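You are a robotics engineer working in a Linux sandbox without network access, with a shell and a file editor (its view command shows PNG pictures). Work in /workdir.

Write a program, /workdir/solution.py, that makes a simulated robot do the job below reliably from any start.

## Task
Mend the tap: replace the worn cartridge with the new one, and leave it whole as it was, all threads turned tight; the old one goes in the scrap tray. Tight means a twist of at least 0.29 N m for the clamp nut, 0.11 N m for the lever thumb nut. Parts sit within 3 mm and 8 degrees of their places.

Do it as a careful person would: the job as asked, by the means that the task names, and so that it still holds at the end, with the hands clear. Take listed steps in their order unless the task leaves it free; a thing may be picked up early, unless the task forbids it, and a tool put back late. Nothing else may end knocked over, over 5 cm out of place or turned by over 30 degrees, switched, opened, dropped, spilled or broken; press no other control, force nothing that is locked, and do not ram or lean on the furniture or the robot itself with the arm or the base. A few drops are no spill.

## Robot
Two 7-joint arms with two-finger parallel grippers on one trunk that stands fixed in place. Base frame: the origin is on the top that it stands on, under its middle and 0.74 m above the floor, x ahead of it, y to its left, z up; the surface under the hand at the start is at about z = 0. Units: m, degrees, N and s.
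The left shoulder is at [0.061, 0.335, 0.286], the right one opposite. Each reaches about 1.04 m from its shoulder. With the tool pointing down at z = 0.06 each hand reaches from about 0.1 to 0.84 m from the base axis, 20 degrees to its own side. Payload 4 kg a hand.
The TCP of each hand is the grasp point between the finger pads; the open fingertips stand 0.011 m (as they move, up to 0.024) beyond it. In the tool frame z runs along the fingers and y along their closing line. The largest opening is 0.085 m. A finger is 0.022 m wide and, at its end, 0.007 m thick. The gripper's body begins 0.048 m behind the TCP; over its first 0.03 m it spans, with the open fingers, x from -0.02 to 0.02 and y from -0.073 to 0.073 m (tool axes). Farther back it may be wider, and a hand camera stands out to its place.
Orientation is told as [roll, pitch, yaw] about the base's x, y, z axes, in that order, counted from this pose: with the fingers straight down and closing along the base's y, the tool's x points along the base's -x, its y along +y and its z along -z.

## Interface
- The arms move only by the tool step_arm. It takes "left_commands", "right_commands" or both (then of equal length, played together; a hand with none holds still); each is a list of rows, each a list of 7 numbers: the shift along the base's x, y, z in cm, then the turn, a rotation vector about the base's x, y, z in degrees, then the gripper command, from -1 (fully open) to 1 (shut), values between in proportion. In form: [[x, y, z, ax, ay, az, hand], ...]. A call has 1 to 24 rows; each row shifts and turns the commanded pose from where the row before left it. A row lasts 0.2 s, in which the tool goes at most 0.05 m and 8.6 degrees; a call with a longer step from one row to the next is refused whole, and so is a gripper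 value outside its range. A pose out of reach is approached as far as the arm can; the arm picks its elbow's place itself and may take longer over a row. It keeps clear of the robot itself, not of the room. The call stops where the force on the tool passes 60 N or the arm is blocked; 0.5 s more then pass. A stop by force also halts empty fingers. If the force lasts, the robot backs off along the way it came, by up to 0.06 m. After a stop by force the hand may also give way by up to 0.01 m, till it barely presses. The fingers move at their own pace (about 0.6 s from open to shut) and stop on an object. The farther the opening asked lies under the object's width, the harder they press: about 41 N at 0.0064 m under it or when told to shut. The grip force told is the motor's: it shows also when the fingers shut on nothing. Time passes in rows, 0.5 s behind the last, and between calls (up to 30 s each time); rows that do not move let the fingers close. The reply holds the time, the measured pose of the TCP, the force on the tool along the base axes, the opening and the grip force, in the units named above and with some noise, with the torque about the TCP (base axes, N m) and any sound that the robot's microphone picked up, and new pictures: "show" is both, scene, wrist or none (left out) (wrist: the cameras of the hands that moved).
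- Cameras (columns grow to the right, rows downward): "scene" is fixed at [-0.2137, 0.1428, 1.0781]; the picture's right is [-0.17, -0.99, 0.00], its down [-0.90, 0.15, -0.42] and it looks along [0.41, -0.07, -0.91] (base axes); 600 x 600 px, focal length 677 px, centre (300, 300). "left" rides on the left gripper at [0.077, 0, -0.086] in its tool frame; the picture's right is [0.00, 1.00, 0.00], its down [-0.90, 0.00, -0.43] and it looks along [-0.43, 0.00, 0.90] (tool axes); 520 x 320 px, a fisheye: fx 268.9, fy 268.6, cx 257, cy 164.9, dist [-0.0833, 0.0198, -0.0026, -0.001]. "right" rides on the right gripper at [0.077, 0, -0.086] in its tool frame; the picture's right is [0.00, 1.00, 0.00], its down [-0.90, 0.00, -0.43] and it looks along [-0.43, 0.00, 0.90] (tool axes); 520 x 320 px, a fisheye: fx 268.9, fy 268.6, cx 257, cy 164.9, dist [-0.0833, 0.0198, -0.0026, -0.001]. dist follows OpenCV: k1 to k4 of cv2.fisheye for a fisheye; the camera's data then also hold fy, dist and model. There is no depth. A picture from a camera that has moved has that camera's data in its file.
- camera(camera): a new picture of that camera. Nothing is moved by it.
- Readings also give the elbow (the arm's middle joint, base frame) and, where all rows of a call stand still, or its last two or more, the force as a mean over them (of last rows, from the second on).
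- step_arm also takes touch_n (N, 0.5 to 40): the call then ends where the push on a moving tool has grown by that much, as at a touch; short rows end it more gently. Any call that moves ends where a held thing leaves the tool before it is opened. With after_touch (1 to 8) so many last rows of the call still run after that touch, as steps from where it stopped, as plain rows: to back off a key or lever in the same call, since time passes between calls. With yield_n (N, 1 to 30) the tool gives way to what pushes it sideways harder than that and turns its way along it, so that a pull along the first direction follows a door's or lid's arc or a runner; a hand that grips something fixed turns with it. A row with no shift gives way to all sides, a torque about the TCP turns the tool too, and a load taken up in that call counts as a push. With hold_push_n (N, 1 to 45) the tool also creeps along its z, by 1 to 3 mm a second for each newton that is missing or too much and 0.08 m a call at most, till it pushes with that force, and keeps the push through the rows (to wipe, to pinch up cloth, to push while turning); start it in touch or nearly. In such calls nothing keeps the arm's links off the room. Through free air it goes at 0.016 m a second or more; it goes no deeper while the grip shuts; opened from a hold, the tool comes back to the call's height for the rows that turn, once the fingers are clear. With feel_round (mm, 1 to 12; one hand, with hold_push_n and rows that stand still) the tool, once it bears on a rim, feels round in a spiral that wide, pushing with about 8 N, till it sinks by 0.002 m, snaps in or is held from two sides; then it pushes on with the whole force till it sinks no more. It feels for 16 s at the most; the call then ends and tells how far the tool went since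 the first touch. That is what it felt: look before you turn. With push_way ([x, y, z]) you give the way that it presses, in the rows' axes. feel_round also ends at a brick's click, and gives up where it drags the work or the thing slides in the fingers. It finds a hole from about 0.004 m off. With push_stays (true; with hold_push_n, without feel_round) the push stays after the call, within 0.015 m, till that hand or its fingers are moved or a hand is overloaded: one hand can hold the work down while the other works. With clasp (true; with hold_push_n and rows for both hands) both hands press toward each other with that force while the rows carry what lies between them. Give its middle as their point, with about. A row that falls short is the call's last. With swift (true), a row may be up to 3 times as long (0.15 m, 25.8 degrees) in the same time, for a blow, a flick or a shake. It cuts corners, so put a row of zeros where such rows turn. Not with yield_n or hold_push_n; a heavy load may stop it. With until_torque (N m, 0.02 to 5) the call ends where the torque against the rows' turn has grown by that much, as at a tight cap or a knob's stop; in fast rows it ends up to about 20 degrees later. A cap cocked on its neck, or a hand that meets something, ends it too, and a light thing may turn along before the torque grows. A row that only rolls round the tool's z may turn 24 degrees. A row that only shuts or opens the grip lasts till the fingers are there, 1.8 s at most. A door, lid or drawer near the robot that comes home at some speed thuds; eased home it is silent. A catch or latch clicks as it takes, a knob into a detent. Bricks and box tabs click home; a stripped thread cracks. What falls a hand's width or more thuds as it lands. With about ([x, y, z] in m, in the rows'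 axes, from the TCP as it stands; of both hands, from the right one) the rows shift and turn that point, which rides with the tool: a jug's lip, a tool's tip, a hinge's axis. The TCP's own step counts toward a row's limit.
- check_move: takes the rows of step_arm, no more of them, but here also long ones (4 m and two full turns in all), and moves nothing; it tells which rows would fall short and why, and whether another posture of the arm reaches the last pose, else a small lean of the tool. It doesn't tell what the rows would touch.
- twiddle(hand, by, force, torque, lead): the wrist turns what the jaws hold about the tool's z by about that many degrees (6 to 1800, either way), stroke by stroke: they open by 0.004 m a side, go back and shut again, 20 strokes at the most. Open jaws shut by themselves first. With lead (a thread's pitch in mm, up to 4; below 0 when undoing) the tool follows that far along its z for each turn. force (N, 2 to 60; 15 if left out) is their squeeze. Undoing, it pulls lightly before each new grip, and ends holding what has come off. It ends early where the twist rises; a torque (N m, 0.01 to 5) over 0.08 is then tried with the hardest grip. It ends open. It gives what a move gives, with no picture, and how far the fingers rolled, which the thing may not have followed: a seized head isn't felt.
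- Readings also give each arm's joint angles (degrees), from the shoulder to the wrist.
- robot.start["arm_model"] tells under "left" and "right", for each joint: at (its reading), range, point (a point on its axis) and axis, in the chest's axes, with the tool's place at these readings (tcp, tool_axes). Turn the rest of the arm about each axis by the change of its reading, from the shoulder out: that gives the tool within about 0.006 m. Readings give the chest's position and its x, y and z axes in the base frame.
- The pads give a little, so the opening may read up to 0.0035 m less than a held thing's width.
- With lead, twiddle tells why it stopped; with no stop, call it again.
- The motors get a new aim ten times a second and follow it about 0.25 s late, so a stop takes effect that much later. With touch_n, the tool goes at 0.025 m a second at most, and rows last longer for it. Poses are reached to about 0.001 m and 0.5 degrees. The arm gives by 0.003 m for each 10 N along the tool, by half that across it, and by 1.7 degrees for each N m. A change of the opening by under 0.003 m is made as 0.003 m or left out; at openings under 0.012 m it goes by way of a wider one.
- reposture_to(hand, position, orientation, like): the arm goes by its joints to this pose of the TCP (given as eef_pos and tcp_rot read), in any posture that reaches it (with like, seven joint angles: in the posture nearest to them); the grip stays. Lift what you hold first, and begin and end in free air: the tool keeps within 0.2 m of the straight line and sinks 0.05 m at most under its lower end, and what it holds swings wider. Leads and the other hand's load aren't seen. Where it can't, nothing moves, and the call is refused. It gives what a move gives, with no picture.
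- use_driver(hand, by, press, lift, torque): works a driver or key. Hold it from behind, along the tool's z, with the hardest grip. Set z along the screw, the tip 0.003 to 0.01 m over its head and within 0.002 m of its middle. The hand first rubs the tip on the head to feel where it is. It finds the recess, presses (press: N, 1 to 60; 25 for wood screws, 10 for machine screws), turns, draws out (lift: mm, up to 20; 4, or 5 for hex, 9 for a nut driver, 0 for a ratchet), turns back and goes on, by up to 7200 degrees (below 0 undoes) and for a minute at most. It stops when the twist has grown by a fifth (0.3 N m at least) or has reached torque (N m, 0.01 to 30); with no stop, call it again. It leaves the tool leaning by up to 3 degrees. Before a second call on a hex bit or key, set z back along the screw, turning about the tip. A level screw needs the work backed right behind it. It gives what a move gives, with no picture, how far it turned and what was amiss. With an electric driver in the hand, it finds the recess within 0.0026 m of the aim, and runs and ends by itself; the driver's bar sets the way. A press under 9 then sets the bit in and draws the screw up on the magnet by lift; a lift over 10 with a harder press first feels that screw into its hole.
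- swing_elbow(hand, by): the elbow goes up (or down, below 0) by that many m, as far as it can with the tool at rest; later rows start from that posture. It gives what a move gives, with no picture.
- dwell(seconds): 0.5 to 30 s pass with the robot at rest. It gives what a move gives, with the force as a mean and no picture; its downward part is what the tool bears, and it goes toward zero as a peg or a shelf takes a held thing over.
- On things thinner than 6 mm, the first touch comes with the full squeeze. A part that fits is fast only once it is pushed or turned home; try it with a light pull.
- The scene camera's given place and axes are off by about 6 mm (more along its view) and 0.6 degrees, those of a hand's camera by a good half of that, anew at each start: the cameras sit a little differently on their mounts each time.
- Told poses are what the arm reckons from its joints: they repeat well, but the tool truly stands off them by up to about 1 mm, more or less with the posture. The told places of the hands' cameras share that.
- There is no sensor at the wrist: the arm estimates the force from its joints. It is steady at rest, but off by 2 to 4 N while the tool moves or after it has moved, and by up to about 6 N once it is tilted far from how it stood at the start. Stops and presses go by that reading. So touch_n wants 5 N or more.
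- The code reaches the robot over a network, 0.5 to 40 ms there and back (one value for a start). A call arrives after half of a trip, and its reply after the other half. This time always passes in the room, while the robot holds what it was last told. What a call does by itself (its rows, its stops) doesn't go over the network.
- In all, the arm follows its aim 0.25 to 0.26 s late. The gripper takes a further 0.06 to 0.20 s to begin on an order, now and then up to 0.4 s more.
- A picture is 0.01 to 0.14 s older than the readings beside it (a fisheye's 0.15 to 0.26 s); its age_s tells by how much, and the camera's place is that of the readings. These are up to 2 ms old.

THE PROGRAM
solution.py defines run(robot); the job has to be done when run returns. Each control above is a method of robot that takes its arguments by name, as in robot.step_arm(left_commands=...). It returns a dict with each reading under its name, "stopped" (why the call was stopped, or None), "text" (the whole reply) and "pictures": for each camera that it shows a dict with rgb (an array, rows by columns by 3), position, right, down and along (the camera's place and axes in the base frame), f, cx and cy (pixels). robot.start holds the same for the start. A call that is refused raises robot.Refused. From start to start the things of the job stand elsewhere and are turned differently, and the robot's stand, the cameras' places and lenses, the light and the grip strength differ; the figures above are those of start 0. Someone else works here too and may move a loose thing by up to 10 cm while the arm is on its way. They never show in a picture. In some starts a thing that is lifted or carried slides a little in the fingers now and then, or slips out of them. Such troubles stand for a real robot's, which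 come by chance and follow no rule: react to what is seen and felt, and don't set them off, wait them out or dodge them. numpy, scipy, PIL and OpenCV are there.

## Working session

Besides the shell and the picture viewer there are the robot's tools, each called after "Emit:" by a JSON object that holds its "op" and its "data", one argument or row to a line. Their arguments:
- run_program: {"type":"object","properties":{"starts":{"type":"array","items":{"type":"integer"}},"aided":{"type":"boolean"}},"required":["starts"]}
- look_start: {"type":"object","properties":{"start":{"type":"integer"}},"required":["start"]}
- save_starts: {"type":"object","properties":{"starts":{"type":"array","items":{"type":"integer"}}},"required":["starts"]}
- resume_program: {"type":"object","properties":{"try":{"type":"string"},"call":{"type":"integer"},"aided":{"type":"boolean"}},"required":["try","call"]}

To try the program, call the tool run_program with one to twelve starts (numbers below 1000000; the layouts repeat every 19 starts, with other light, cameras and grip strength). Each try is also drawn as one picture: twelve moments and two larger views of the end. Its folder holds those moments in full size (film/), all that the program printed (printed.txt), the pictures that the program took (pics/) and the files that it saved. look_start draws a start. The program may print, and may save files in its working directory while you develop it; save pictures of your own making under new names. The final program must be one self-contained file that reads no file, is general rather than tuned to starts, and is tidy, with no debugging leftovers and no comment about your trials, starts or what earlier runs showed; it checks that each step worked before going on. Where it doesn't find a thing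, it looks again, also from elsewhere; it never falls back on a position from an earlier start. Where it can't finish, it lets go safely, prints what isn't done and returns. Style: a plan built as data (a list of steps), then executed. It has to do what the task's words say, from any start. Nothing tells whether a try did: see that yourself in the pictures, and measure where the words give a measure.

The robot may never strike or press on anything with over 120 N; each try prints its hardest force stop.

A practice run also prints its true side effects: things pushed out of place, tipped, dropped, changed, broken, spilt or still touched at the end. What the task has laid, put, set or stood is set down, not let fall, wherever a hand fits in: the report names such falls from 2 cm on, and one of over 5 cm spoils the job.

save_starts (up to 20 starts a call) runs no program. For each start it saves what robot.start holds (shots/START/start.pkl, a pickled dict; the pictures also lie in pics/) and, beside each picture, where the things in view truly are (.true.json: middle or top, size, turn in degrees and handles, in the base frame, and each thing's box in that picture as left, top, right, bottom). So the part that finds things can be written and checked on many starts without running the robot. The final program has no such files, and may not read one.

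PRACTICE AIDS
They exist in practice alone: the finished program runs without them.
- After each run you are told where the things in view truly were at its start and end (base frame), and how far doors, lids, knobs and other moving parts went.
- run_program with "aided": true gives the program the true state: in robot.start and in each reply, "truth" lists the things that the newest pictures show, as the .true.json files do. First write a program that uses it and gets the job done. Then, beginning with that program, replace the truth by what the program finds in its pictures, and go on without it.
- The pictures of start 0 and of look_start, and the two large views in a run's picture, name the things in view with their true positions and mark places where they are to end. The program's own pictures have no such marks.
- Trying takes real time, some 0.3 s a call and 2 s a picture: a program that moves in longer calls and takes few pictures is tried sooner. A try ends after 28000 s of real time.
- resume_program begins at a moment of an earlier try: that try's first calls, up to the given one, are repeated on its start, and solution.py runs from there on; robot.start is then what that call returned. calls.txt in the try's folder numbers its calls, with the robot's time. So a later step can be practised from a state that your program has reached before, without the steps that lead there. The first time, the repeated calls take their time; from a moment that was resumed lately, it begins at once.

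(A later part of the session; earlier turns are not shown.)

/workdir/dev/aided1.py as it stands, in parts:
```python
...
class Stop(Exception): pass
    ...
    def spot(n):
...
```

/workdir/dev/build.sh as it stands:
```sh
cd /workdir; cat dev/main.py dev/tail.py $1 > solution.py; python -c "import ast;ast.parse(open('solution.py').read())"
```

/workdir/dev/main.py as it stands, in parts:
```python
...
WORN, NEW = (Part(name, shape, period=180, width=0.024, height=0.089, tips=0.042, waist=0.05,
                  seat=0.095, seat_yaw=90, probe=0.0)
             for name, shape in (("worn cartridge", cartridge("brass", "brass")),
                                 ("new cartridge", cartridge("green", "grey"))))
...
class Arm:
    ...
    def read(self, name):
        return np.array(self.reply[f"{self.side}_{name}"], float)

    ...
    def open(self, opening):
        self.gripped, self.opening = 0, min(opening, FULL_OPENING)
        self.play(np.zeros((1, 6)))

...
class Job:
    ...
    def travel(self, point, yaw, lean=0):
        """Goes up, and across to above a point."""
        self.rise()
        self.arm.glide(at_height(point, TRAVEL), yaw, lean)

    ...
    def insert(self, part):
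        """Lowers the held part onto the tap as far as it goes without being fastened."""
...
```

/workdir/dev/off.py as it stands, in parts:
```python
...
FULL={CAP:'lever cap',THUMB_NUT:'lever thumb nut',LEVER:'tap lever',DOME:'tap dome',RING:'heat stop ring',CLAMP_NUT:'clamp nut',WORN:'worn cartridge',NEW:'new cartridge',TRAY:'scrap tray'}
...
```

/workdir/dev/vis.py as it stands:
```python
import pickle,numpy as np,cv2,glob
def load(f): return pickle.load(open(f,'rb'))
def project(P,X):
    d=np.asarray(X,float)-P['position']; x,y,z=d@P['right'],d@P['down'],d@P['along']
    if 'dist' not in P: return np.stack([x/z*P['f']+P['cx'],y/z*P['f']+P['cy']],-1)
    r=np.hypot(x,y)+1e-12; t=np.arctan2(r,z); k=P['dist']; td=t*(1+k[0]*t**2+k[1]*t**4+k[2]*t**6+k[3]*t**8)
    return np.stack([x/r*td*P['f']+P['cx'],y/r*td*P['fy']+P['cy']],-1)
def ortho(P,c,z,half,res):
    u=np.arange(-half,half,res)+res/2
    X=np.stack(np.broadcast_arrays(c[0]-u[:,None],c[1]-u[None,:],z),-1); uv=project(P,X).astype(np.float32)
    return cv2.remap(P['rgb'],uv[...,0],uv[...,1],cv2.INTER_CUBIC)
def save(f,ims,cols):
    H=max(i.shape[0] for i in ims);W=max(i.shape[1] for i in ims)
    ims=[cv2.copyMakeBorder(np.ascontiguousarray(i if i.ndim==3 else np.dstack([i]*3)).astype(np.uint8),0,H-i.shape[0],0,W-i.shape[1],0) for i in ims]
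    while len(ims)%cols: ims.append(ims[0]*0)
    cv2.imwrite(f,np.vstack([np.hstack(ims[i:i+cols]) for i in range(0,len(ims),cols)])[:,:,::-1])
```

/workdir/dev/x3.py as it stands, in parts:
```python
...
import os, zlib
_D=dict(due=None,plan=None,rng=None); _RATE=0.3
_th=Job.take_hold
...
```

Emit:
{"op": "run_program", "data": {
  "starts": [300,301,302,303,304,305,306,307,308,309,310,311],
  "aided": false
}}

```text
start 300: the program ran to its end; ended at 1033 s after 606 calls; force stops 0; side effects: none; picture: runs/037_start300/film.png
truly, at the start (base frame, m): new cartridge middle [0.174, -0.082, 0.044], turned -130.0 degrees; tap lever middle [0.195, 0.08, 0.163], turned -90.0 degrees; tap dome middle [0.225, 0.08, 0.131], turned -90.0 degrees; lever cap middle [0.225, 0.08, 0.181], turned -90.0 degrees; scrap tray top [0.271, -0.239, 0.004], turned -76.0 degrees; leaflet middle [0.505, 0.034, 0.133], turned -92.0 degrees; scrap tray middle [0.271, -0.239, 0.018], turned -76.0 degrees
truly, at the end (base frame, m): new cartridge middle [0.225, 0.08, 0.139], turned -91.0 degrees; tap lever middle [0.195, 0.08, 0.163], turned -90.0 degrees; tap dome middle [0.225, 0.08, 0.131], turned -92.0 degrees; lever cap middle [0.225, 0.08, 0.181], turned -90.0 degrees; worn cartridge middle [0.272, -0.24, 0.048], turned -97.0 degrees; scrap tray top [0.271, -0.239, 0.004], turned -76.0 degrees; leaflet middle [0.505, 0.034, 0.133], turned -92.0 degrees
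The tap is mended and the worn cartridge is in the scrap tray.

start 301: the program ran to its end; ended at 943 s after 554 calls; force stops 0; side effects: none; picture: runs/037_start301/film.png
truly, at the start (base frame, m): new cartridge middle [0.278, 0.033, 0.044], turned -134.0 degrees; tap lever middle [0.245, 0.18, 0.163], turned -90.0 degrees; tap dome middle [0.275, 0.18, 0.131], turned -90.0 degrees; lever cap middle [0.275, 0.18, 0.181], turned -90.0 degrees; scrap tray top [0.272, -0.113, 0.004], turned -105.0 degrees; scrap tray middle [0.272, -0.113, 0.018], turned -105.0 degrees; leaflet middle [0.559, 0.122, 0.133], turned -92.0 degrees
truly, at the end (base frame, m): new cartridge middle [0.275, 0.181, 0.139], turned -89.0 degrees; tap lever middle [0.245, 0.18, 0.163], turned -90.0 degrees; tap dome middle [0.275, 0.18, 0.131], turned -90.0 degrees; lever cap middle [0.275, 0.18, 0.181], turned -90.0 degrees; worn cartridge middle [0.276, -0.11, 0.048], turned -104.0 degrees; scrap tray top [0.272, -0.113, 0.004], turned -105.0 degrees; leaflet middle [0.559, 0.122, 0.133], turned -92.0 degrees; scrap tray middle [0.272, -0.113, 0.018], turned -105.0 degrees
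The tap is mended and the worn cartridge is in the scrap tray.

start 302: the program ran to its end; ended at 1077 s after 619 calls; force stops 0; side effects: none; picture: runs/037_start302/film.png
truly, at the start (base frame, m): new cartridge middle [0.338, 0.065, 0.044], turned 110.0 degrees; tap lever middle [0.295, 0.23, 0.163], turned -90.0 degrees; tap dome middle [0.325, 0.23, 0.131], turned -90.0 degrees; lever cap middle [0.325, 0.23, 0.181], turned -90.0 degrees; scrap tray top [0.185, 0.007, 0.004], turned -113.0 degrees; leaflet middle [0.551, 0.137, 0.133], turned -104.0 degrees
truly, at the end (base frame, m): new cartridge middle [0.325, 0.23, 0.139], turned 90.0 degrees; tap lever middle [0.295, 0.231, 0.163], turned -91.0 degrees; tap dome middle [0.325, 0.23, 0.131], turned -90.0 degrees; lever cap middle [0.325, 0.23, 0.181], turned -91.0 degrees; worn cartridge middle [0.186, 0.006, 0.048], turned -80.0 degrees; scrap tray top [0.185, 0.007, 0.004], turned -113.0 degrees; leaflet middle [0.551, 0.137, 0.133], turned -104.0 degrees; scrap tray middle [0.185, 0.007, 0.018], turned -113.0 degrees
The tap is mended and the worn cartridge is in the scrap tray.

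start 303: the program ran to its end; ended at 943 s after 564 calls; force stops 0; side effects: none; picture: runs/037_start303/film.png
truly, at the start (base frame, m): new cartridge middle [0.253, -0.061, 0.044], turned -29.0 degrees; tap lever middle [0.295, 0.08, 0.163], turned -90.0 degrees; tap dome middle [0.325, 0.08, 0.131], turned -90.0 degrees; lever cap middle [0.325, 0.08, 0.181], turned -90.0 degrees; scrap tray top [0.284, -0.225, 0.004], turned -97.0 degrees; leaflet middle [0.555, 0.029, 0.133], turned -100.0 degrees; scrap tray middle [0.284, -0.225, 0.018], turned -97.0 degrees
truly, at the end (base frame, m): new cartridge middle [0.325, 0.081, 0.139], turned -89.0 degrees; tap lever middle [0.296, 0.08, 0.163], turned -89.0 degrees; tap dome middle [0.325, 0.08, 0.131], turned -92.0 degrees; lever cap middle [0.325, 0.08, 0.181], turned -91.0 degrees; worn cartridge middle [0.284, -0.225, 0.048], turned -95.0 degrees; scrap tray top [0.284, -0.225, 0.004], turned -97.0 degrees; leaflet middle [0.555, 0.029, 0.133], turned -100.0 degrees
The tap is mended and the worn cartridge is in the scrap tray.

start 304: the program ran to its end; ended at 965 s after 578 calls; force stops 0; side effects: none; picture: runs/037_start304/film.png
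truly, at the start (base frame, m): new cartridge middle [0.097, 0.1, 0.044], turned -7.0 degrees; tap lever middle [0.195, 0.13, 0.163], turned -90.0 degrees; tap dome middle [0.225, 0.13, 0.131], turned -90.0 degrees; lever cap middle [0.225, 0.13, 0.181], turned -90.0 degrees; scrap tray top [0.273, -0.185, 0.004], turned -116.0 degrees; leaflet middle [0.498, 0.252, 0.133], turned -87.0 degrees; scrap tray middle [0.273, -0.185, 0.018], turned -116.0 degrees
truly, at the end (base frame, m): new cartridge middle [0.225, 0.13, 0.139], turned -90.0 degrees; tap lever middle [0.195, 0.13, 0.163], turned -91.0 degrees; tap dome middle [0.225, 0.13, 0.131], turned -90.0 degrees; lever cap middle [0.225, 0.13, 0.181], turned -90.0 degrees; worn cartridge middle [0.277, -0.185, 0.048], turned -85.0 degrees; scrap tray top [0.273, -0.185, 0.004], turned -116.0 degrees
The tap is mended and the worn cartridge is in the scrap tray.

start 305: the program ran to its end; ended at 2028 s after 585 calls; force stops 0; side effects: none; picture: runs/037_start305/film.png
truly, at the start (base frame, m): new cartridge middle [0.126, 0.127, 0.044], turned -168.0 degrees; tap lever middle [0.245, 0.18, 0.163], turned -90.0 degrees; tap dome middle [0.275, 0.18, 0.131], turned -90.0 degrees; lever cap middle [0.275, 0.18, 0.181], turned -90.0 degrees; scrap tray top [0.173, -0.164, 0.004], turned -74.0 degrees; leaflet middle [0.521, 0.163, 0.133], turned -86.0 degrees; scrap tray middle [0.173, -0.164, 0.018], turned -74.0 degrees
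truly, at the end (base frame, m): new cartridge middle [0.275, 0.18, 0.139], turned 92.0 degrees; tap lever middle [-0.104, 0.156, 0.009], turned 165.0 degrees; tap dome middle [0.275, 0.18, 0.131], turned -92.0 degrees; lever thumb nut middle [0.219, 0.04, 0.006], turned 159.0 degrees; lever cap middle [0.32, 0.019, 0.009], turned -90.0 degrees; worn cartridge middle [0.172, -0.167, 0.048], turned -95.0 degrees; scrap tray top [0.173, -0.164, 0.004], turned -74.0 degrees; leaflet middle [0.521, 0.163, 0.133], turned -86.0 degrees; scrap tray middle [0.173, -0.164, 0.018], turned -74.0 degrees
Stopped: the lever is out of reach.
Not done: fit the lever; straighten the lever; fit the thumb nut; fit the cap; take the hand away.

start 306: the program ran to its end; ended at 1017 s after 595 calls; force stops 0; side effects: none; picture: runs/037_start306/film.png
truly, at the start (base frame, m): new cartridge middle [0.213, 0.089, 0.044], turned -91.0 degrees; tap lever middle [0.245, 0.28, 0.163], turned -90.0 degrees; tap dome middle [0.275, 0.28, 0.131], turned -90.0 degrees; lever cap middle [0.275, 0.28, 0.181], turned -90.0 degrees; scrap tray top [0.238, -0.078, 0.004], turned -117.0 degrees; leaflet middle [0.508, 0.402, 0.133], turned -92.0 degrees; scrap tray middle [0.238, -0.078, 0.018], turned -117.0 degrees
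truly, at the end (base frame, m): new cartridge middle [0.275, 0.28, 0.139], turned -90.0 degrees; tap lever middle [0.245, 0.28, 0.163], turned -90.0 degrees; tap dome middle [0.275, 0.28, 0.131], turned -92.0 degrees; lever cap middle [0.275, 0.28, 0.181], turned -92.0 degrees; worn cartridge middle [0.238, -0.075, 0.048], turned -95.0 degrees; scrap tray top [0.238, -0.078, 0.004], turned -117.0 degrees; scrap tray middle [0.238, -0.078, 0.018], turned -117.0 degrees
The tap is mended and the worn cartridge is in the scrap tray.

start 307: the program ran to its end; ended at 948 s after 569 calls; force stops 0; side effects: none; picture: runs/037_start307/film.png
truly, at the start (base frame, m): new cartridge middle [0.33, -0.011, 0.044], turned 83.0 degrees; tap lever middle [0.295, 0.13, 0.163], turned -90.0 degrees; tap dome middle [0.325, 0.13, 0.131], turned -90.0 degrees; lever cap middle [0.325, 0.13, 0.181], turned -90.0 degrees; scrap tray top [0.173, -0.03, 0.004], turned -143.0 degrees; scrap tray middle [0.173, -0.03, 0.018], turned -143.0 degrees; leaflet middle [0.57, 0.172, 0.133], turned -77.0 degrees
truly, at the end (base frame, m): new cartridge middle [0.325, 0.13, 0.139], turned 90.0 degrees; tap lever middle [0.295, 0.131, 0.163], turned -90.0 degrees; tap dome middle [0.325, 0.13, 0.131], turned -90.0 degrees; lever cap middle [0.325, 0.13, 0.181], turned -90.0 degrees; worn cartridge middle [0.175, -0.027, 0.048], turned -81.0 degrees; scrap tray top [0.173, -0.03, 0.004], turned -143.0 degrees; scrap tray middle [0.173, -0.03, 0.018], turned -143.0 degrees; leaflet middle [0.57, 0.172, 0.133], turned -77.0 degrees
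The tap is mended and the worn cartridge is in the scrap tray.

start 308: the program ran to its end; ended at 1011 s after 643 calls; force stops 0; side effects: none; picture: runs/037_start308/film.png
truly, at the start (base frame, m): new cartridge middle [0.125, 0.233, 0.044], turned 169.0 degrees; tap lever middle [0.195, 0.13, 0.163], turned -90.0 degrees; tap dome middle [0.225, 0.13, 0.131], turned -90.0 degrees; lever cap middle [0.225, 0.13, 0.181], turned -90.0 degrees; scrap tray top [0.158, -0.054, 0.004], turned -69.0 degrees; leaflet middle [0.517, 0.119, 0.133], turned -90.0 degrees
truly, at the end (base frame, m): new cartridge middle [0.225, 0.131, 0.139], turned 89.0 degrees; tap lever middle [0.195, 0.13, 0.163], turned -90.0 degrees; tap dome middle [0.225, 0.13, 0.131], turned -91.0 degrees; lever cap middle [0.225, 0.13, 0.181], turned -92.0 degrees; worn cartridge middle [0.158, -0.05, 0.048], turned -80.0 degrees; scrap tray top [0.158, -0.054, 0.004], turned -69.0 degrees; leaflet middle [0.517, 0.119, 0.133], turned -90.0 degrees; scrap tray middle [0.158, -0.054, 0.018], turned -69.0 degrees
The tap is mended and the worn cartridge is in the scrap tray.

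start 309: the program ran to its end; ended at 926 s after 540 calls; force stops 0; side effects: none; picture: runs/037_start309/film.png
truly, at the start (base frame, m): new cartridge middle [0.219, 0.17, 0.044], turned 166.0 degrees; tap lever middle [0.295, 0.23, 0.163], turned -90.0 degrees; tap dome middle [0.325, 0.23, 0.131], turned -90.0 degrees; lever cap middle [0.325, 0.23, 0.181], turned -90.0 degrees; scrap tray top [0.331, -0.015, 0.004], turned 78.0 degrees; scrap tray middle [0.331, -0.015, 0.018], turned 78.0 degrees; leaflet middle [0.561, 0.286, 0.133], turned -80.0 degrees
truly, at the end (base frame, m): new cartridge middle [0.325, 0.23, 0.139], turned 91.0 degrees; tap lever middle [0.295, 0.231, 0.163], turned -90.0 degrees; tap dome middle [0.325, 0.23, 0.131], turned -93.0 degrees; lever cap middle [0.325, 0.23, 0.181], turned -90.0 degrees; worn cartridge middle [0.332, -0.015, 0.048], turned -101.0 degrees; scrap tray top [0.331, -0.015, 0.004], turned 78.0 degrees; scrap tray middle [0.331, -0.015, 0.018], turned 78.0 degrees
The tap is mended and the worn cartridge is in the scrap tray.

start 310: the program ran to its end; ended at 953 s after 558 calls; force stops 0; side effects: none; picture: runs/037_start310/film.png
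truly, at the start (base frame, m): new cartridge middle [0.109, 0.124, 0.044], turned -61.0 degrees; tap lever middle [0.195, 0.23, 0.163], turned -90.0 degrees; tap dome middle [0.225, 0.23, 0.131], turned -90.0 degrees; lever cap middle [0.225, 0.23, 0.181], turned -90.0 degrees; scrap tray top [0.308, -0.084, 0.004], turned -125.0 degrees; leaflet middle [0.48, 0.265, 0.133], turned -86.0 degrees; scrap tray middle [0.308, -0.084, 0.018], turned -125.0 degrees
truly, at the end (base frame, m): new cartridge middle [0.225, 0.231, 0.139], turned -90.0 degrees; tap lever middle [0.195, 0.23, 0.163], turned -90.0 degrees; tap dome middle [0.225, 0.23, 0.131], turned -88.0 degrees; lever cap middle [0.225, 0.23, 0.181], turned -90.0 degrees; worn cartridge middle [0.306, -0.083, 0.048], turned -105.0 degrees; scrap tray top [0.308, -0.084, 0.004], turned -125.0 degrees; scrap tray middle [0.308, -0.084, 0.018], turned -125.0 degrees
The tap is mended and the worn cartridge is in the scrap tray.

start 311: the program ran to its end; ended at 993 s after 594 calls; force stops 0; side effects: none; picture: runs/037_start311/film.png
truly, at the start (base frame, m): new cartridge middle [0.281, 0.367, 0.044], turned -147.0 degrees; tap lever middle [0.245, 0.23, 0.163], turned -90.0 degrees; tap dome middle [0.275, 0.23, 0.131], turned -90.0 degrees; lever cap middle [0.275, 0.23, 0.181], turned -90.0 degrees; scrap tray top [0.267, -0.066, 0.004], turned -9.0 degrees; scrap tray middle [0.267, -0.066, 0.018], turned -9.0 degrees; leaflet middle [0.56, 0.298, 0.133], turned -90.0 degrees
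truly, at the end (base frame, m): new cartridge middle [0.275, 0.23, 0.139], turned -90.0 degrees; tap lever middle [0.246, 0.23, 0.163], turned -90.0 degrees; tap dome middle [0.275, 0.23, 0.131], turned -92.0 degrees; lever cap middle [0.275, 0.23, 0.181], turned -90.0 degrees; worn cartridge middle [0.27, -0.064, 0.048], turned -98.0 degrees; scrap tray top [0.267, -0.066, 0.004], turned -9.0 degrees; scrap tray middle [0.267, -0.066, 0.018], turned -9.0 degrees
The tap is mended and the worn cartridge is in the scrap tray.
```

View /workdir/runs/037_start305/film.png

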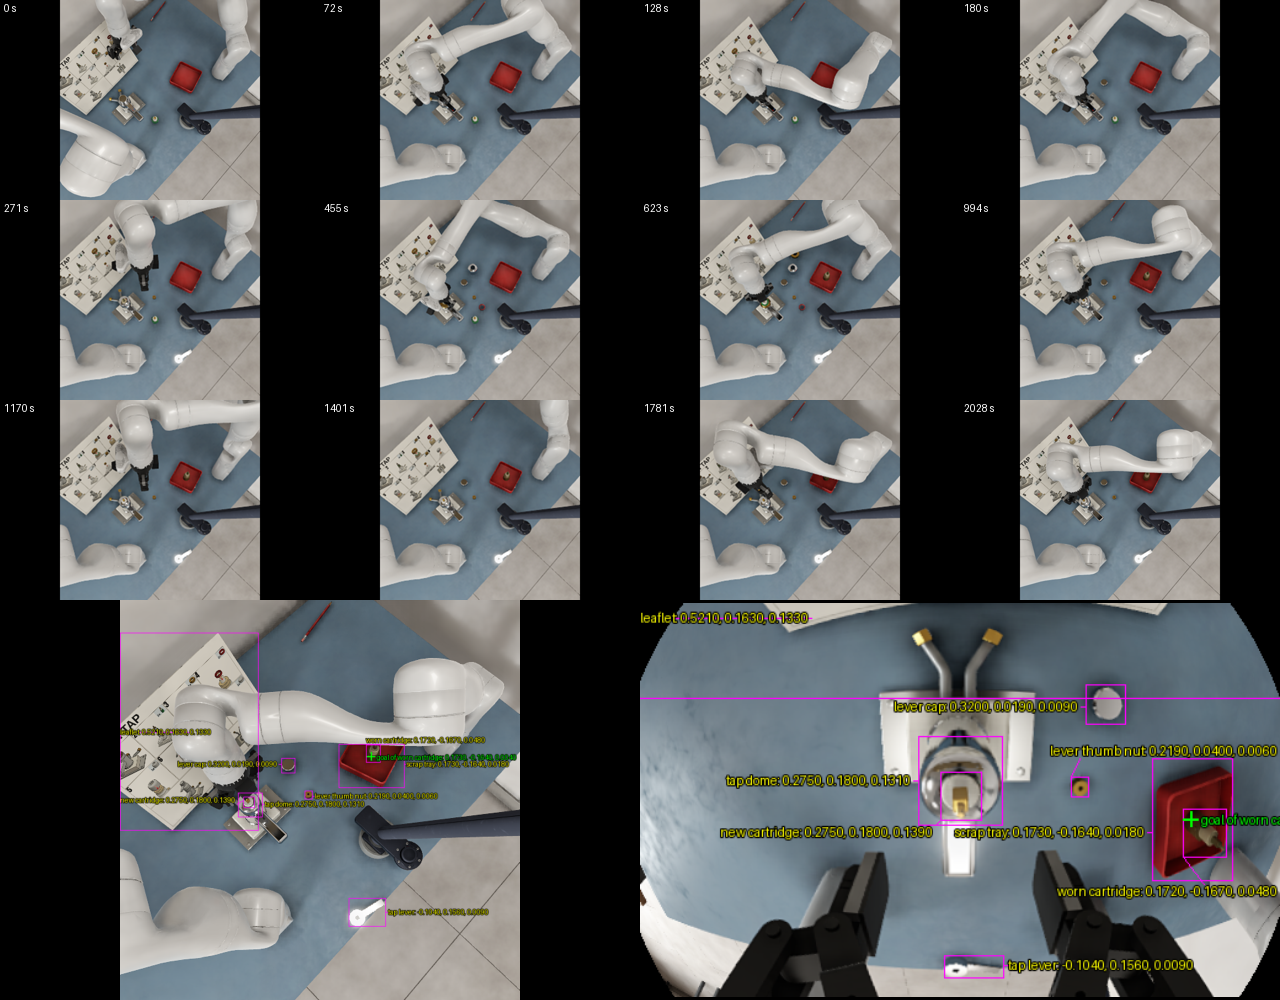

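```bash
cd /workdir; ls runs/037_start305 runs/037_start305/pics | head -100; sed -n 1,5p runs/037_start305/calls.txt | cut -c1-250; wc -l runs/037_start305/calls.txt
```

```text
runs/037_start305:
calls.txt
film
film.png
pics
printed.txt
solution.py

runs/037_start305/pics:
000_left.json
000_left.png
000_right.json
000_right.png
000_scene.json
000_scene.png
004_right.json
004_right.png
006_right.json
006_right.png
009_right.json
009_right.png
011_right.json
011_right.png
015_right.json
015_right.png
017_right.json
017_right.png
020_right.json
020_right.png
040_right.json
040_right.png
045_right.json
045_right.png
155_right.json
155_right.png
158_right.json
158_right.png
161_right.json
161_right.png
163_right.json
163_right.png
167_right.json
167_right.png
170_right.json
170_right.png
172_right.json
172_right.png
281_right.json
281_right.png
289_right.json
289_right.png
292_right.json
292_right.png
296_right.json
296_right.png
302_right.json
302_right.png
305_right.json
305_right.png
308_right.json
308_right.png
332_right.json
332_right.png
337_right.json
337_right.png
340_right.json
340_right.png
405_right.json
405_right.png
410_right.json
410_right.png
413_right.json
413_right.png
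429_right.json
429_right.png
434_right.json
434_right.png
437_right.json
437_right.png
440_right.json
440_right.png
472_right.json
472_right.png
475_right.json
475_right.png
477_right.json
477_right.png
479_right.json
479_right.png
482_right.json
482_right.png
484_right.json
484_right.png
486_right.json
486_right.png
495_right.json
495_right.png
497_right.json
497_right.png
499_right.json
1 2.9 s step_arm
2 5.8 s step_arm
3 7.0 s step_arm
4 9.3 s step_arm
5 10.4 s step_arm
585 runs/037_start305/calls.txt
```

```bash
cd /workdir && cp dev/main.py dev/main_v8.py && bash dev/build.sh && sed -n 140,175p runs/037_start305/calls.txt
```

```text
140 351.8 s step_arm
141 365.8 s step_arm
142 367.7 s step_arm
143 387.1 s step_arm
144 388.0 s step_arm
145 390.0 s step_arm
146 391.3 s step_arm
147 392.6 s step_arm
148 393.6 s step_arm
149 396.5 s step_arm
150 397.5 s step_arm
151 400.0 s step_arm
152 401.6 s step_arm
153 403.2 s step_arm
154 404.3 s step_arm
155 404.5 s check_move
156 406.6 s step_arm
157 408.2 s step_arm
158 413.4 s step_arm
159 414.5 s step_arm
160 415.5 s step_arm
161 417.3 s step_arm
162 420.0 s step_arm
163 421.7 s step_arm
164 423.2 s step_arm
165 424.2 s step_arm
166 425.7 s step_arm
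167 426.7 s step_arm
168 426.8 s check_move
169 428.3 s step_arm
170 429.9 s step_arm
171 435.0 s step_arm
172 436.1 s step_arm
173 437.1 s step_arm
174 438.8 s step_arm
175 441.1 s step_arm
```

Emit:
{"op": "run_program", "data": {
  "starts": [305],
  "aided": true
}}

```text
start 305: the program ran to its end; ended at 1024 s after 601 calls; force stops 0; side effects: none; picture: runs/038_start305/film.png
truly, at the start (base frame, m): new cartridge middle [0.126, 0.127, 0.044], turned -168.0 degrees; tap lever middle [0.245, 0.18, 0.163], turned -90.0 degrees; tap dome middle [0.275, 0.18, 0.131], turned -90.0 degrees; lever cap middle [0.275, 0.18, 0.181], turned -90.0 degrees; scrap tray top [0.173, -0.164, 0.004], turned -74.0 degrees; leaflet middle [0.521, 0.163, 0.133], turned -86.0 degrees; scrap tray middle [0.173, -0.164, 0.018], turned -74.0 degrees
truly, at the end (base frame, m): new cartridge middle [0.275, 0.181, 0.139], turned 91.0 degrees; tap lever middle [0.246, 0.18, 0.163], turned -89.0 degrees; tap dome middle [0.275, 0.18, 0.131], turned -92.0 degrees; lever cap middle [0.275, 0.18, 0.181], turned -84.0 degrees; worn cartridge middle [0.171, -0.167, 0.048], turned -95.0 degrees; scrap tray top [0.173, -0.164, 0.004], turned -74.0 degrees; leaflet middle [0.521, 0.163, 0.133], turned -86.0 degrees
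The tap is mended and the worn cartridge is in the scrap tray.
t 1024 calls 601 elbow -0.36 1 setbacks
```

```bash
cd /workdir && python dev/sum.py 'runs/038_*'; grep -n -A32 "## take off the lever" runs/038_start305/log.txt | cut -c1-230; sed -n 72,112p runs/037_start305/calls.txt | tr '\n' ';'
```

```text
== 038_start305 The tap is mended and the worn cartridge is in the scrap tray. | t 1024 calls 601 elbow -0
   off clamp nut : [part slipped in fingers] park
121:## take off the lever
122-113 glide<travel<reach_for t226 p 275.6 180.1 249.8 r 0.1 -0.1 180.0 F 0 3 -2 T -0.02 o 59.7 g0 q7 -63 q5 -6 q6 78 ey -0.10 
123-114 reach_for<lift_off<take_off t227 p 276.1 180.4 204.8 r 0.1 -0.1 -179.9 F 1 4 -1 T 0.01 o 59.7 g0 q7 -63 q5 -6 q6 71 ey -0.09 
124-115 lower<reach_for<lift_off t229 p 276.3 180.0 179.4 r 0.0 -0.1 -179.9 F -0 3 0 T 0.07 o 59.7 g0 q7 -62 q5 -6 q6 67 ey -0.08 
125-116 open<grip<lift_off t230 p 276.3 180.0 179.3 r 0.1 -0.1 -179.9 F -0 3 0 T 0.06 o 39.9 g43 q7 -62 q5 -6 q6 67 ey -0.08 
126-117 lift_off<take_off t232 p 275.7 180.5 200.1 r 0.0 -0.1 -179.9 F 0 3 -2 T -0.13 o 39.9 g44 q7 -63 q5 -6 q6 70 ey -0.09 
127-118 rise<lift_off<take_off t233 p 275.6 180.4 249.6 r 0.1 -0.1 -180.0 F 2 2 -2 T -0.30 o 39.9 g43 q7 -63 q5 -5 q6 78 ey -0.10 
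128-120 glide<travel<set_down t236 p 151.3 48.9 249.8 r -0.3 -0.2 -90.2 F 1 3 -2 T -0.02 o 39.9 g44 q7 10 q5 4 q6 65 ey -0.23 
129-121 set_down<park<take_off t238 p 150.8 49.5 64.7 r 0.0 0.0 -90.1 F 2 2 -1 T -0.13 o 39.9 g43 q7 4 q5 9 q6 32 ey -0.12 
130-122 lower<set_down<park t243 p 151.2 49.3 25.4 r 0.0 0.0 -90.1 F 1 3 -2 T -0.07 o 39.9 g44 q7 3 q5 11 q6 26 ey -0.09 ["stopped in row 23 (right hand): the force on the tool changed by as much as was asked; the commanded pose n
131-123 lower<set_down<park t244 p 151.2 49.7 25.0 r 0.0 0.0 -90.1 F 1 3 -0 T -0.08 o 39.9 g44 q7 3 q5 11 q6 26 ey -0.09 ["stopped in row 3 (right hand): the force on the tool changed by as much as was asked; the commanded pose no
132-124 open<release<set_down t245 p 151.2 49.7 24.9 r 0.0 0.0 -90.1 F 1 3 -0 T -0.08 o 54.7 g0 q7 3 q5 11 q6 26 ey -0.09 
133-125 rise<park<take_off t247 p 150.8 48.9 250.0 r 0.0 0.1 -90.1 F 0 1 -0 T 0.04 o 54.7 g0 q7 9 q5 4 q6 65 ey -0.23 
134-## take off the dome
135-126 glide<travel<reach_for t248 p 276.0 179.6 249.5 r -0.1 -0.1 -90.1 F 1 3 -0 T -0.08 o 74.8 g0 q7 18 q5 7 q6 78 ey -0.11 
136-127 reach_for<lift_off<take_off t249 p 275.6 179.7 181.2 r 0.0 0.0 -90.1 F 0 2 -0 T 0.04 o 74.8 g0 q7 18 q5 7 q6 67 ey -0.10 
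137-128 lower<reach_for<lift_off t252 p 275.4 179.1 144.1 r 0.0 0.0 -90.1 F 1 3 -0 T 0.11 o 74.8 g0 q7 18 q5 7 q6 62 ey -0.09 
138-129 open<grip<lift_off t253 p 274.9 179.1 144.4 r -0.1 -0.1 -90.1 F -1 1 1 T 0.05 o 54.7 g44 q7 18 q5 7 q6 62 ey -0.09 
139-130 lift_off<take_off t255 p 275.7 179.4 164.4 r -0.1 0.0 -90.1 F -0 1 -0 T -0.12 o 54.7 g44 q7 18 q5 7 q6 65 ey -0.09 ['heard: pop']
140-131 rise<lift_off<take_off t256 p 275.8 179.6 250.5 r -0.1 -0.1 -90.1 F 0 3 -2 T 0.04 o 54.7 g44 q7 18 q5 6 q6 78 ey -0.11 
141-133 glide<travel<set_down t258 p 340.7 -70.4 250.1 r -0.1 0.1 -90.1 F 1 3 -1 T -0.02 o 54.7 g43 q7 45 q5 3 q6 65 ey -0.28 
142-134 set_down<park<take_off t260 p 340.8 -70.3 71.5 r -0.1 -0.1 -90.0 F 1 3 -0 T -0.02 o 54.7 g44 q7 41 q5 6 q6 32 ey -0.20 
143-135 lower<set_down<park t265 p 340.7 -70.7 32.0 r -0.1 -0.1 -90.1 F 1 1 1 T 0.03 o 54.7 g44 q7 40 q5 7 q6 26 ey -0.18 ["stopped in row 22 (right hand): the force on the tool changed by as much as was asked; the commanded pose 
144-136 lower<set_down<park t266 p 340.9 -70.5 32.0 r -0.1 -0.1 -90.1 F 3 2 1 T -0.04 o 54.7 g43 q7 40 q5 7 q6 26 ey -0.18 ["stopped in row 3 (right hand): the force on the tool changed by as much as was asked; the commanded pose 
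145-137 open<release<set_down t267 p 340.9 -70.6 31.9 r -0.1 -0.1 -90.1 F 3 2 0 T -0.03 o 70.7 g0 q7 40 q5 7 q6 26 ey -0.18 
146-138 rise<park<take_off t269 p 341.1 -70.9 250.1 r 0.0 0.0 -90.1 F 1 3 -1 T -0.09 o 70.7 g0 q7 44 q5 3 q6 65 ey -0.28 
147-## take off the stop ring
148-139 glide<travel<reach_for t271 p 275.7 179.4 249.5 r 0.0 -0.1 -90.1 F 2 3 0 T -0.01 o 53.6 g0 q7 18 q5 7 q6 78 ey -0.11 
149-140 reach_for<lift_off<take_off t272 p 276.0 179.6 178.8 r 0.0 0.0 -90.1 F 0 3 -0 T -0.06 o 53.6 g0 q7 17 q5 8 q6 67 ey -0.10 
150-141 lower<reach_for<lift_off t273 p 275.9 179.5 159.1 r 0.0 -0.1 -90.1 F 2 2 -1 T 0.02 o 53.6 g0 q7 17 q5 8 q6 64 ey -0.09 
151-142 open<grip<lift_off t275 p 275.8 179.5 159.5 r -0.1 0.0 -90.1 F 1 2 -1 T -0.01 o 34.0 g44 q7 17 q5 8 q6 64 ey -0.09 
152-143 lift_off<take_off t276 p 276.0 179.3 179.9 r -0.1 0.0 -90.1 F 1 2 2 T -0.09 o 34.0 g44 q7 17 q5 8 q6 67 ey -0.10 
153-144 rise<lift_off<take_off t277 p 275.6 178.7 250.2 r -0.1 0.0 -90.1 F 2 2 -1 T -0.01 o 34.0 g44 q7 18 q5 8 q6 78 ey -0.12 
72 158.1 s step_arm;73 161.1 s step_arm;74 161.8 s step_arm;75 162.5 s step_arm;76 163.5 s step_arm;77 166.3 s step_arm;78 167.1 s step_arm;79 167.8 s step_arm;80 169.6 s step_arm;81 173.2 s step_arm;82 174.6 s step_arm;83 175.4 s step_arm;84 176.7 s step_arm;85 179.6 s step_arm;86 180.3 s step_arm;87 181.0 s step_arm;88 182.8 s step_arm;89 185.9 s step_arm;90 186.6 s step_arm;91 187.3 s step_arm;92 188.5 s step_arm;93 191.3 s step_arm;94 192.1 s step_arm;95 192.8 s step_arm;96 194.6 s step_arm;97 197.6 s step_arm;98 198.3 s step_arm;99 199.0 s step_arm;100 200.0 s step_arm;101 203.0 s step_arm;102 203.8 s step_arm;103 204.5 s step_arm;104 205.6 s step_arm;105 208.6 s step_arm;106 209.3 s step_arm;107 210.1 s step_arm;108 211.2 s step_arm;109 214.1 s step_arm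;110 214.8 s step_arm;111 216.3 s step_arm;112 217.1 s step_arm;
```

```bash
cd /workdir && sed -n 110,140p runs/037_start305/calls.txt | tr '\n' ';'; echo; for s in 300 301 302 303 304 305 306 307 308 309 310 311; do echo $s $(grep -c dwell runs/037_start$s/calls.txt) $(grep dwell runs/037_start$s/calls.txt | cut -d' ' -f1,2 | tr '\n' ';'); done; ls runs/037_start305/film
```

```text
110 214.8 s step_arm;111 216.3 s step_arm;112 217.1 s step_arm;113 217.2 s check_move;114 219.5 s swing_elbow;115 221.0 s step_arm;116 222.6 s step_arm;117 227.7 s step_arm;118 228.8 s step_arm;119 229.7 s step_arm;120 231.5 s step_arm;121 234.4 s step_arm;122 235.3 s step_arm;123 237.3 s step_arm;124 238.9 s step_arm;125 240.5 s step_arm;126 241.7 s step_arm;127 243.8 s dwell;128 244.9 s step_arm;129 248.0 s step_arm;130 249.1 s step_arm;131 270.6 s step_arm;132 271.8 s step_arm;133 293.0 s step_arm;134 294.2 s step_arm;135 307.7 s step_arm;136 308.9 s step_arm;137 329.8 s step_arm;138 330.9 s step_arm;139 350.7 s step_arm;140 351.8 s step_arm;
300 1 437 771.9;
301 1 390 689.8;
302 2 403 720.8;427 755.0;
303 1 390 671.6;
304 1 413 716.2;
305 2 127 243.8;416 848.0;
306 1 438 767.2;
307 1 391 673.7;
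308 1 483 759.3;
309 1 389 692.4;
310 1 389 695.0;
311 1 434 745.6;
00_0s.png
01_72s.png
02_128s.png
03_180s.png
04_271s.png
05_455s.png
06_623s.png
07_994s.png
08_1170s.png
09_1401s.png
10_1781s.png
11_2028s.png
```

```bash
cd /workdir && cat > dev/fl.py <<'E'
import sys,re; sys.path.insert(0,'dev')
from off import *
for d in sorted(glob.glob('runs/03[2346]_*')):
    if not os.path.exists(d+'/log.txt'): continue
    p=open(d+'/printed.txt').read(); L=open(d+'/log.txt').read()
    n=L.count('DROP')
    if 'Stopped' not in p: print(d[5:],'ok',n); continue
    why=p.split('\n')[0]; step=re.findall(r'## (.*)',L)[-1]
    part=[q for q in FULL if q.name in step]
    pos=None
    if part:
        part=part[0]
        last=int(re.findall(r'DROP.* (\d+)\n',L)[-1]) if n else 0
        for f in sorted(glob.glob(d+'/*.pkl'),key=lambda f:-int(os.path.basename(f).split('_')[0]))[:40]:
            if int(os.path.basename(f).split('_')[0])<last: break
            P=load(f); t=[x for x in P['truth'] or [] if x['name']==FULL[part] and 'centre' in x]
            if t: pos=(t[0]['centre'],t[0]['tilt']); break
    print(d[5:],n,step,'|',why[9:60],'|',pos,re.findall(r'AXIS \[(.*?)\]',L)[:1])
E
python dev/fl.py
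```

```text
032_start39 ok 0
032_start43 ok 0
032_start44 ok 0
032_start46 ok 0
033_start100 3 fit the clamp nut | there is no room to put the clamp nut down. | ([0.5, -0.191, 0.008], 0) ['324.4 230.8   0. ']
033_start101 2 put the worn cartridge in the scrap tray | the fingers did not close on the part. | ([0.22, 0.6, 0.018], 90) ['225.2 230.5   0. ']
033_start102 ok 5
033_start103 2 fit the cap | the cap is out of reach. | ([0.459, 0.215, 0.019], 90) ['325.1  80.3   0. ']
033_start104 3 put the worn cartridge in the scrap tray | the worn cartridge is out of reach. | ([0.1, -0.003, 0.018], 90) ['174.8 230.1   0. ']
033_start105 4 take off the stop ring | the fingers did not close on the part. | ([0.339, 0.16, 0.01], 0) ['324.5 229.1   0. ']
033_start106 3 take off the stop ring | the fingers did not close on the part. | None ['323.3 129.4   0. ']
033_start107 1 fit the clamp nut | there is no room to put the clamp nut down. | ([0.34, 0.041, 0.008], 0) ['274.5 179.8   0. ']
033_start108 2 fit the dome | the fingers did not close on the part. | None ['273.4 230.1   0. ']
033_start109 1 fit the thumb nut | the thumb nut is out of reach. | ([0.111, 0.303, 0.01], 90) ['324.7 181.    0. ']
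033_start110 4 fit the thumb nut | the thumb nut is out of reach. | ([0.078, 0.278, 0.01], 90) ['224.4  79.9   0. ']
033_start111 2 take off the stop ring | the fingers did not close on the part. | ([0.275, 0.18, 0.14], 0) ['274.4 179.7   0. ']
034_start100 ok 3
034_start101 2 put the worn cartridge in the scrap tray | the worn cartridge could not be picked up. | ([0.249, 0.063, 0.018], 90) ['225.2 230.5   0. ']
034_start102 3 fit the dome | the dome is out of reach. | ([0.275, 0.23, 0.133], 0) ['275.8 230.    0. ']
034_start103 ok 2
034_start104 4 fit the lever | the lever is out of reach. | ([-0.001, -0.211, 0.009], 0) ['174.4 230.3   0. ']
034_start105 7 fit the cap | the cap is out of reach. | ([-0.355, -0.104, -0.721], 90) ['324.5 229.1   0. ']
034_start106 3 take off the stop ring | the fingers did not close on the part. | None ['323.4 129.8   0. ']
034_start107 ok 2
034_start108 1 fit the new cartridge | the new cartridge could not be picked up. | ([0.211, 0.184, 0.018], 90) ['273.6 230.3   0. ']
034_start109 ok 2
034_start110 ok 4
034_start111 ok 3
036_start112 1 take off the stop ring | the fingers did not close on the part. | ([0.725, 0.471, 0.017], 90) ['325.2 229.5   0. ']
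036_start113 ok 3
036_start114 ok 6
036_start115 2 take off the clamp nut | the fingers did not close on the part. | ([0.578, -0.26, 0.008], 0) ['274.7 182.    0. ']
036_start116 7 fit the thumb nut | the fingers did not close on the part. | None ['274.3 280.3   0. ']
036_start117 1 take off the cap | the fingers did not close on the part. | None ['324.3 129.4   0. ']
036_start118 5 fit the new cartridge | the fingers did not close on the part. | ([0.064, 0.256, 0.018], 90) ['225.3 130.7   0. ']
036_start119 ok 4
036_start120 5 put the worn cartridge in the scrap tray | the fingers did not close on the part. | None ['223.9 230.3   0. ']
036_start121 1 take off the cap | the fingers did not close on the part. | ([0.375, 0.229, 0.019], 90) ['273.6 230.2   0. ']
036_start122 ok 4
036_start123 1 take off the dome | the fingers did not close on the part. | ([0.341, 0.055, 0.03], 121) ['174.5 230.3   0. ']
```

```bash
cd /workdir && sed 's/_RATE=0.3/_RATE=0.12/' dev/x3.py > dev/x4.py && cat >> dev/x4.py <<'E'

_sd=Job.set_down
def _s(s,spot):
    if s.held is WORN and sys._getframe(1).f_code.co_name=='scrap' and not _D.get('tray'):
        _D['tray']=1; s.travel(spot.point,spot.yaw,spot.lean); _D['due']=_D['rng'].uniform(0.0,0.7); _D['part']=WORN
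    _sd(s,spot)
Job.set_down=_s
E
bash dev/build.sh dev/x4.py
```

```text
(no output)
```

Emit:
{"op": "run_program", "data": {
  "starts": [124,125,126,127,128,129,130,131],
  "aided": true
}}

```text
start 124: the program ran to its end; ended at 1249 s after 726 calls; force stops 0; side effects: wr cartridge old was dropped, not set down; picture: runs/039_start124/film.png
truly, at the start (base frame, m): new cartridge middle [0.194, 0.137, 0.044], turned -50.0 degrees; tap lever middle [0.295, 0.23, 0.163], turned -90.0 degrees; tap dome middle [0.325, 0.23, 0.131], turned -90.0 degrees; lever cap middle [0.325, 0.23, 0.181], turned -90.0 degrees; scrap tray top [0.196, -0.109, 0.004], turned -120.0 degrees; leaflet middle [0.605, 0.162, 0.133], turned -92.0 degrees
truly, at the end (base frame, m): new cartridge middle [0.325, 0.231, 0.139], turned -90.0 degrees; tap lever middle [0.296, 0.231, 0.163], turned -90.0 degrees; tap dome middle [0.325, 0.23, 0.131], turned -92.0 degrees; lever cap middle [0.325, 0.23, 0.181], turned -90.0 degrees; worn cartridge middle [0.198, -0.106, 0.048], turned -155.0 degrees; scrap tray top [0.195, -0.11, 0.004], turned -119.0 degrees; scrap tray middle [0.195, -0.11, 0.018], turned -119.0 degrees
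The tap is mended and the worn cartridge is in the scrap tray.
t 1249 calls 726 elbow -0.4 3 setbacks

start 125: the program ran to its end; ended at 1236 s after 767 calls; force stops 0; side effects: wr cartridge old was dropped, not set down; picture: runs/039_start125/film.png
truly, at the start (base frame, m): new cartridge middle [0.374, -0.005, 0.044], turned 131.0 degrees; tap lever middle [0.295, 0.13, 0.163], turned -90.0 degrees; tap dome middle [0.325, 0.13, 0.131], turned -90.0 degrees; lever cap middle [0.325, 0.13, 0.181], turned -90.0 degrees; scrap tray top [0.205, -0.092, 0.004], turned 46.0 degrees; leaflet middle [0.587, 0.241, 0.133], turned -95.0 degrees; scrap tray middle [0.205, -0.092, 0.018], turned 46.0 degrees
truly, at the end (base frame, m): new cartridge middle [0.325, 0.13, 0.139], turned 91.0 degrees; tap lever middle [0.295, 0.13, 0.163], turned -90.0 degrees; tap dome middle [0.325, 0.13, 0.131], turned -91.0 degrees; lever cap middle [0.325, 0.13, 0.181], turned -90.0 degrees; worn cartridge middle [0.183, -0.114, 0.048], turned 173.0 degrees; scrap tray top [0.183, -0.116, 0.004], turned 50.0 degrees
The tap is mended and the worn cartridge is in the scrap tray.
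t 1236 calls 767 elbow -0.46 3 setbacks

start 126: the program ran to its end; ended at 1051 s after 623 calls; force stops 0; side effects: wr cartridge old was dropped, not set down; picture: runs/039_start126/film.png
truly, at the start (base frame, m): new cartridge middle [0.28, 0.034, 0.044], turned 16.0 degrees; tap lever middle [0.245, 0.18, 0.163], turned -90.0 degrees; tap dome middle [0.275, 0.18, 0.131], turned -90.0 degrees; lever cap middle [0.275, 0.18, 0.181], turned -90.0 degrees; scrap tray top [0.282, -0.142, 0.004], turned -87.0 degrees; leaflet middle [0.524, 0.102, 0.133], turned -93.0 degrees; scrap tray middle [0.282, -0.142, 0.018], turned -87.0 degrees
truly, at the end (base frame, m): new cartridge middle [0.275, 0.181, 0.139], turned 92.0 degrees; tap lever middle [0.245, 0.18, 0.163], turned -88.0 degrees; tap dome middle [0.275, 0.18, 0.131], turned -90.0 degrees; lever cap middle [0.275, 0.18, 0.181], turned -90.0 degrees; worn cartridge middle [0.281, -0.14, 0.048], turned -76.0 degrees; scrap tray top [0.282, -0.145, 0.004], turned -86.0 degrees; leaflet middle [0.524, 0.102, 0.133], turned -93.0 degrees; scrap tray middle [0.282, -0.145, 0.018], turned -86.0 degrees
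The tap is mended and the worn cartridge is in the scrap tray.
t 1051 calls 623 elbow -0.39 3 setbacks

start 127: the program ran to its end; ended at 1538 s after 907 calls; force stops 0; side effects: wr cartridge old was dropped, not set down; picture: runs/039_start127/film.png
truly, at the start (base frame, m): new cartridge middle [0.249, 0.056, 0.044], turned 171.0 degrees; tap lever middle [0.245, 0.23, 0.163], turned -90.0 degrees; tap dome middle [0.275, 0.23, 0.131], turned -90.0 degrees; lever cap middle [0.275, 0.23, 0.181], turned -90.0 degrees; scrap tray top [0.168, -0.096, 0.004], turned -86.0 degrees; leaflet middle [0.496, 0.186, 0.133], turned -93.0 degrees; scrap tray middle [0.168, -0.096, 0.018], turned -86.0 degrees
truly, at the end (base frame, m): new cartridge middle [0.275, 0.23, 0.139], turned 91.0 degrees; tap lever middle [0.245, 0.229, 0.163], turned -89.0 degrees; tap dome middle [0.275, 0.23, 0.131], turned 160.0 degrees; lever cap middle [0.275, 0.23, 0.181], turned -90.0 degrees; worn cartridge middle [0.168, -0.096, 0.048], turned 97.0 degrees; scrap tray top [0.168, -0.099, 0.004], turned -86.0 degrees; leaflet middle [0.496, 0.186, 0.133], turned -93.0 degrees
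The tap is mended and the worn cartridge is in the scrap tray.
t 1538 calls 907 elbow -0.46 5 setbacks

start 128: the program ran to its end; ended at 1853 s after 925 calls; force stops 0; side effects: none; picture: runs/039_start128/film.png
truly, at the start (base frame, m): new cartridge middle [0.244, -0.057, 0.044], turned -70.0 degrees; tap lever middle [0.295, 0.18, 0.163], turned -90.0 degrees; tap dome middle [0.325, 0.18, 0.131], turned -90.0 degrees; lever cap middle [0.325, 0.18, 0.181], turned -90.0 degrees; scrap tray top [0.435, -0.159, 0.004], turned -108.0 degrees; scrap tray middle [0.435, -0.159, 0.018], turned -108.0 degrees; leaflet middle [0.587, 0.263, 0.133], turned -93.0 degrees
truly, at the end (base frame, m): new cartridge middle [0.325, 0.18, 0.139], turned -90.0 degrees; tap lever middle [0.295, 0.181, 0.163], turned -92.0 degrees; tap dome middle [0.325, 0.18, 0.131], turned -91.0 degrees; lever cap middle [0.325, 0.18, 0.181], turned -89.0 degrees; worn cartridge middle [0.436, -0.159, 0.048], turned 40.0 degrees; scrap tray top [0.435, -0.157, 0.004], turned -108.0 degrees
The tap is mended and the worn cartridge is in the scrap tray.
t 1852 calls 925 elbow -0.37 14 setbacks

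start 129: the program ran to its end; ended at 959 s after 393 calls; force stops 0; side effects: wr cartridge old was dropped, not set down; picture: runs/039_start129/film.png
truly, at the start (base frame, m): new cartridge middle [0.174, -0.082, 0.044], turned -130.0 degrees; tap lever middle [0.195, 0.08, 0.163], turned -90.0 degrees; tap dome middle [0.225, 0.08, 0.131], turned -90.0 degrees; lever cap middle [0.225, 0.08, 0.181], turned -90.0 degrees; scrap tray top [0.271, -0.239, 0.004], turned -76.0 degrees; leaflet middle [0.505, 0.034, 0.133], turned -92.0 degrees; scrap tray middle [0.271, -0.239, 0.018], turned -76.0 degrees
truly, at the end (base frame, m): new cartridge middle [0.174, -0.082, 0.044], turned -130.0 degrees; heat stop ring middle [0.292, 0.019, 0.005], turned 65.0 degrees; tap lever middle [0.349, -0.008, 0.009], turned 172.0 degrees; clamp nut middle [0.47, -0.29, 0.008], turned -87.0 degrees; tap dome middle [0.33, 0.19, 0.019], turned -90.0 degrees; lever thumb nut middle [0.259, 0.22, 0.006], turned -31.0 degrees; lever cap middle [0.18, 0.231, 0.009], turned -90.0 degrees; worn cartridge middle [0.252, -0.039, 0.018], turned -139.0 degrees; scrap tray top [0.271, -0.239, 0.004], turned -76.0 degrees; leaflet middle [0.505, 0.034, 0.133], turned -92.0 degrees; scrap tray middle [0.271, -0.239, 0.018], turned -76.0 degrees
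Stopped: the worn cartridge is not to be seen.
Not done: put the worn cartridge in the scrap tray; fit the new cartridge; fit the clamp nut; fit the stop ring; fit the dome; fit the lever; straighten the lever; fit the thumb nut; fit the cap; take the hand away.
t 959 calls 393 elbow -0.35 16 setbacks

start 130: the program ran to its end; ended at 1518 s after 791 calls; force stops 0; side effects: wr cartridge old was dropped, not set down; picture: runs/039_start130/film.png
truly, at the start (base frame, m): new cartridge middle [0.278, 0.033, 0.044], turned -134.0 degrees; tap lever middle [0.245, 0.18, 0.163], turned -90.0 degrees; tap dome middle [0.275, 0.18, 0.131], turned -90.0 degrees; lever cap middle [0.275, 0.18, 0.181], turned -90.0 degrees; scrap tray top [0.272, -0.113, 0.004], turned -105.0 degrees; scrap tray middle [0.272, -0.113, 0.018], turned -105.0 degrees; leaflet middle [0.559, 0.122, 0.133], turned -92.0 degrees
truly, at the end (base frame, m): 
Stopped: the clamp nut does not go down to its place.
Not done: fit the clamp nut; fit the stop ring; fit the dome; fit the lever; straighten the lever; fit the thumb nut; fit the cap; take the hand away.
t 1518 calls 791 elbow -0.36 10 setbacks

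start 131: the program ran to its end; ended at 902 s after 1018 calls; force stops 0; side effects: none; picture: runs/039_start131/film.png
truly, at the start (base frame, m): new cartridge middle [0.338, 0.065, 0.044], turned 109.0 degrees; tap lever middle [0.295, 0.23, 0.163], turned -90.0 degrees; tap dome middle [0.325, 0.23, 0.131], turned -90.0 degrees; lever cap middle [0.325, 0.23, 0.181], turned -90.0 degrees; scrap tray top [0.185, 0.007, 0.004], turned -113.0 degrees; leaflet middle [0.551, 0.136, 0.133], turned -104.0 degrees; scrap tray middle [0.185, 0.007, 0.018], turned -113.0 degrees
truly, at the end (base frame, m): 
Stopped: the tray is out of reach.
Not done: put the worn cartridge in the scrap tray; fit the new cartridge; fit the clamp nut; fit the stop ring; fit the dome; fit the lever; straighten the lever; fit the thumb nut; fit the cap; take the hand away.
t 902 calls 1018 elbow -0.45 9 setbacks
```

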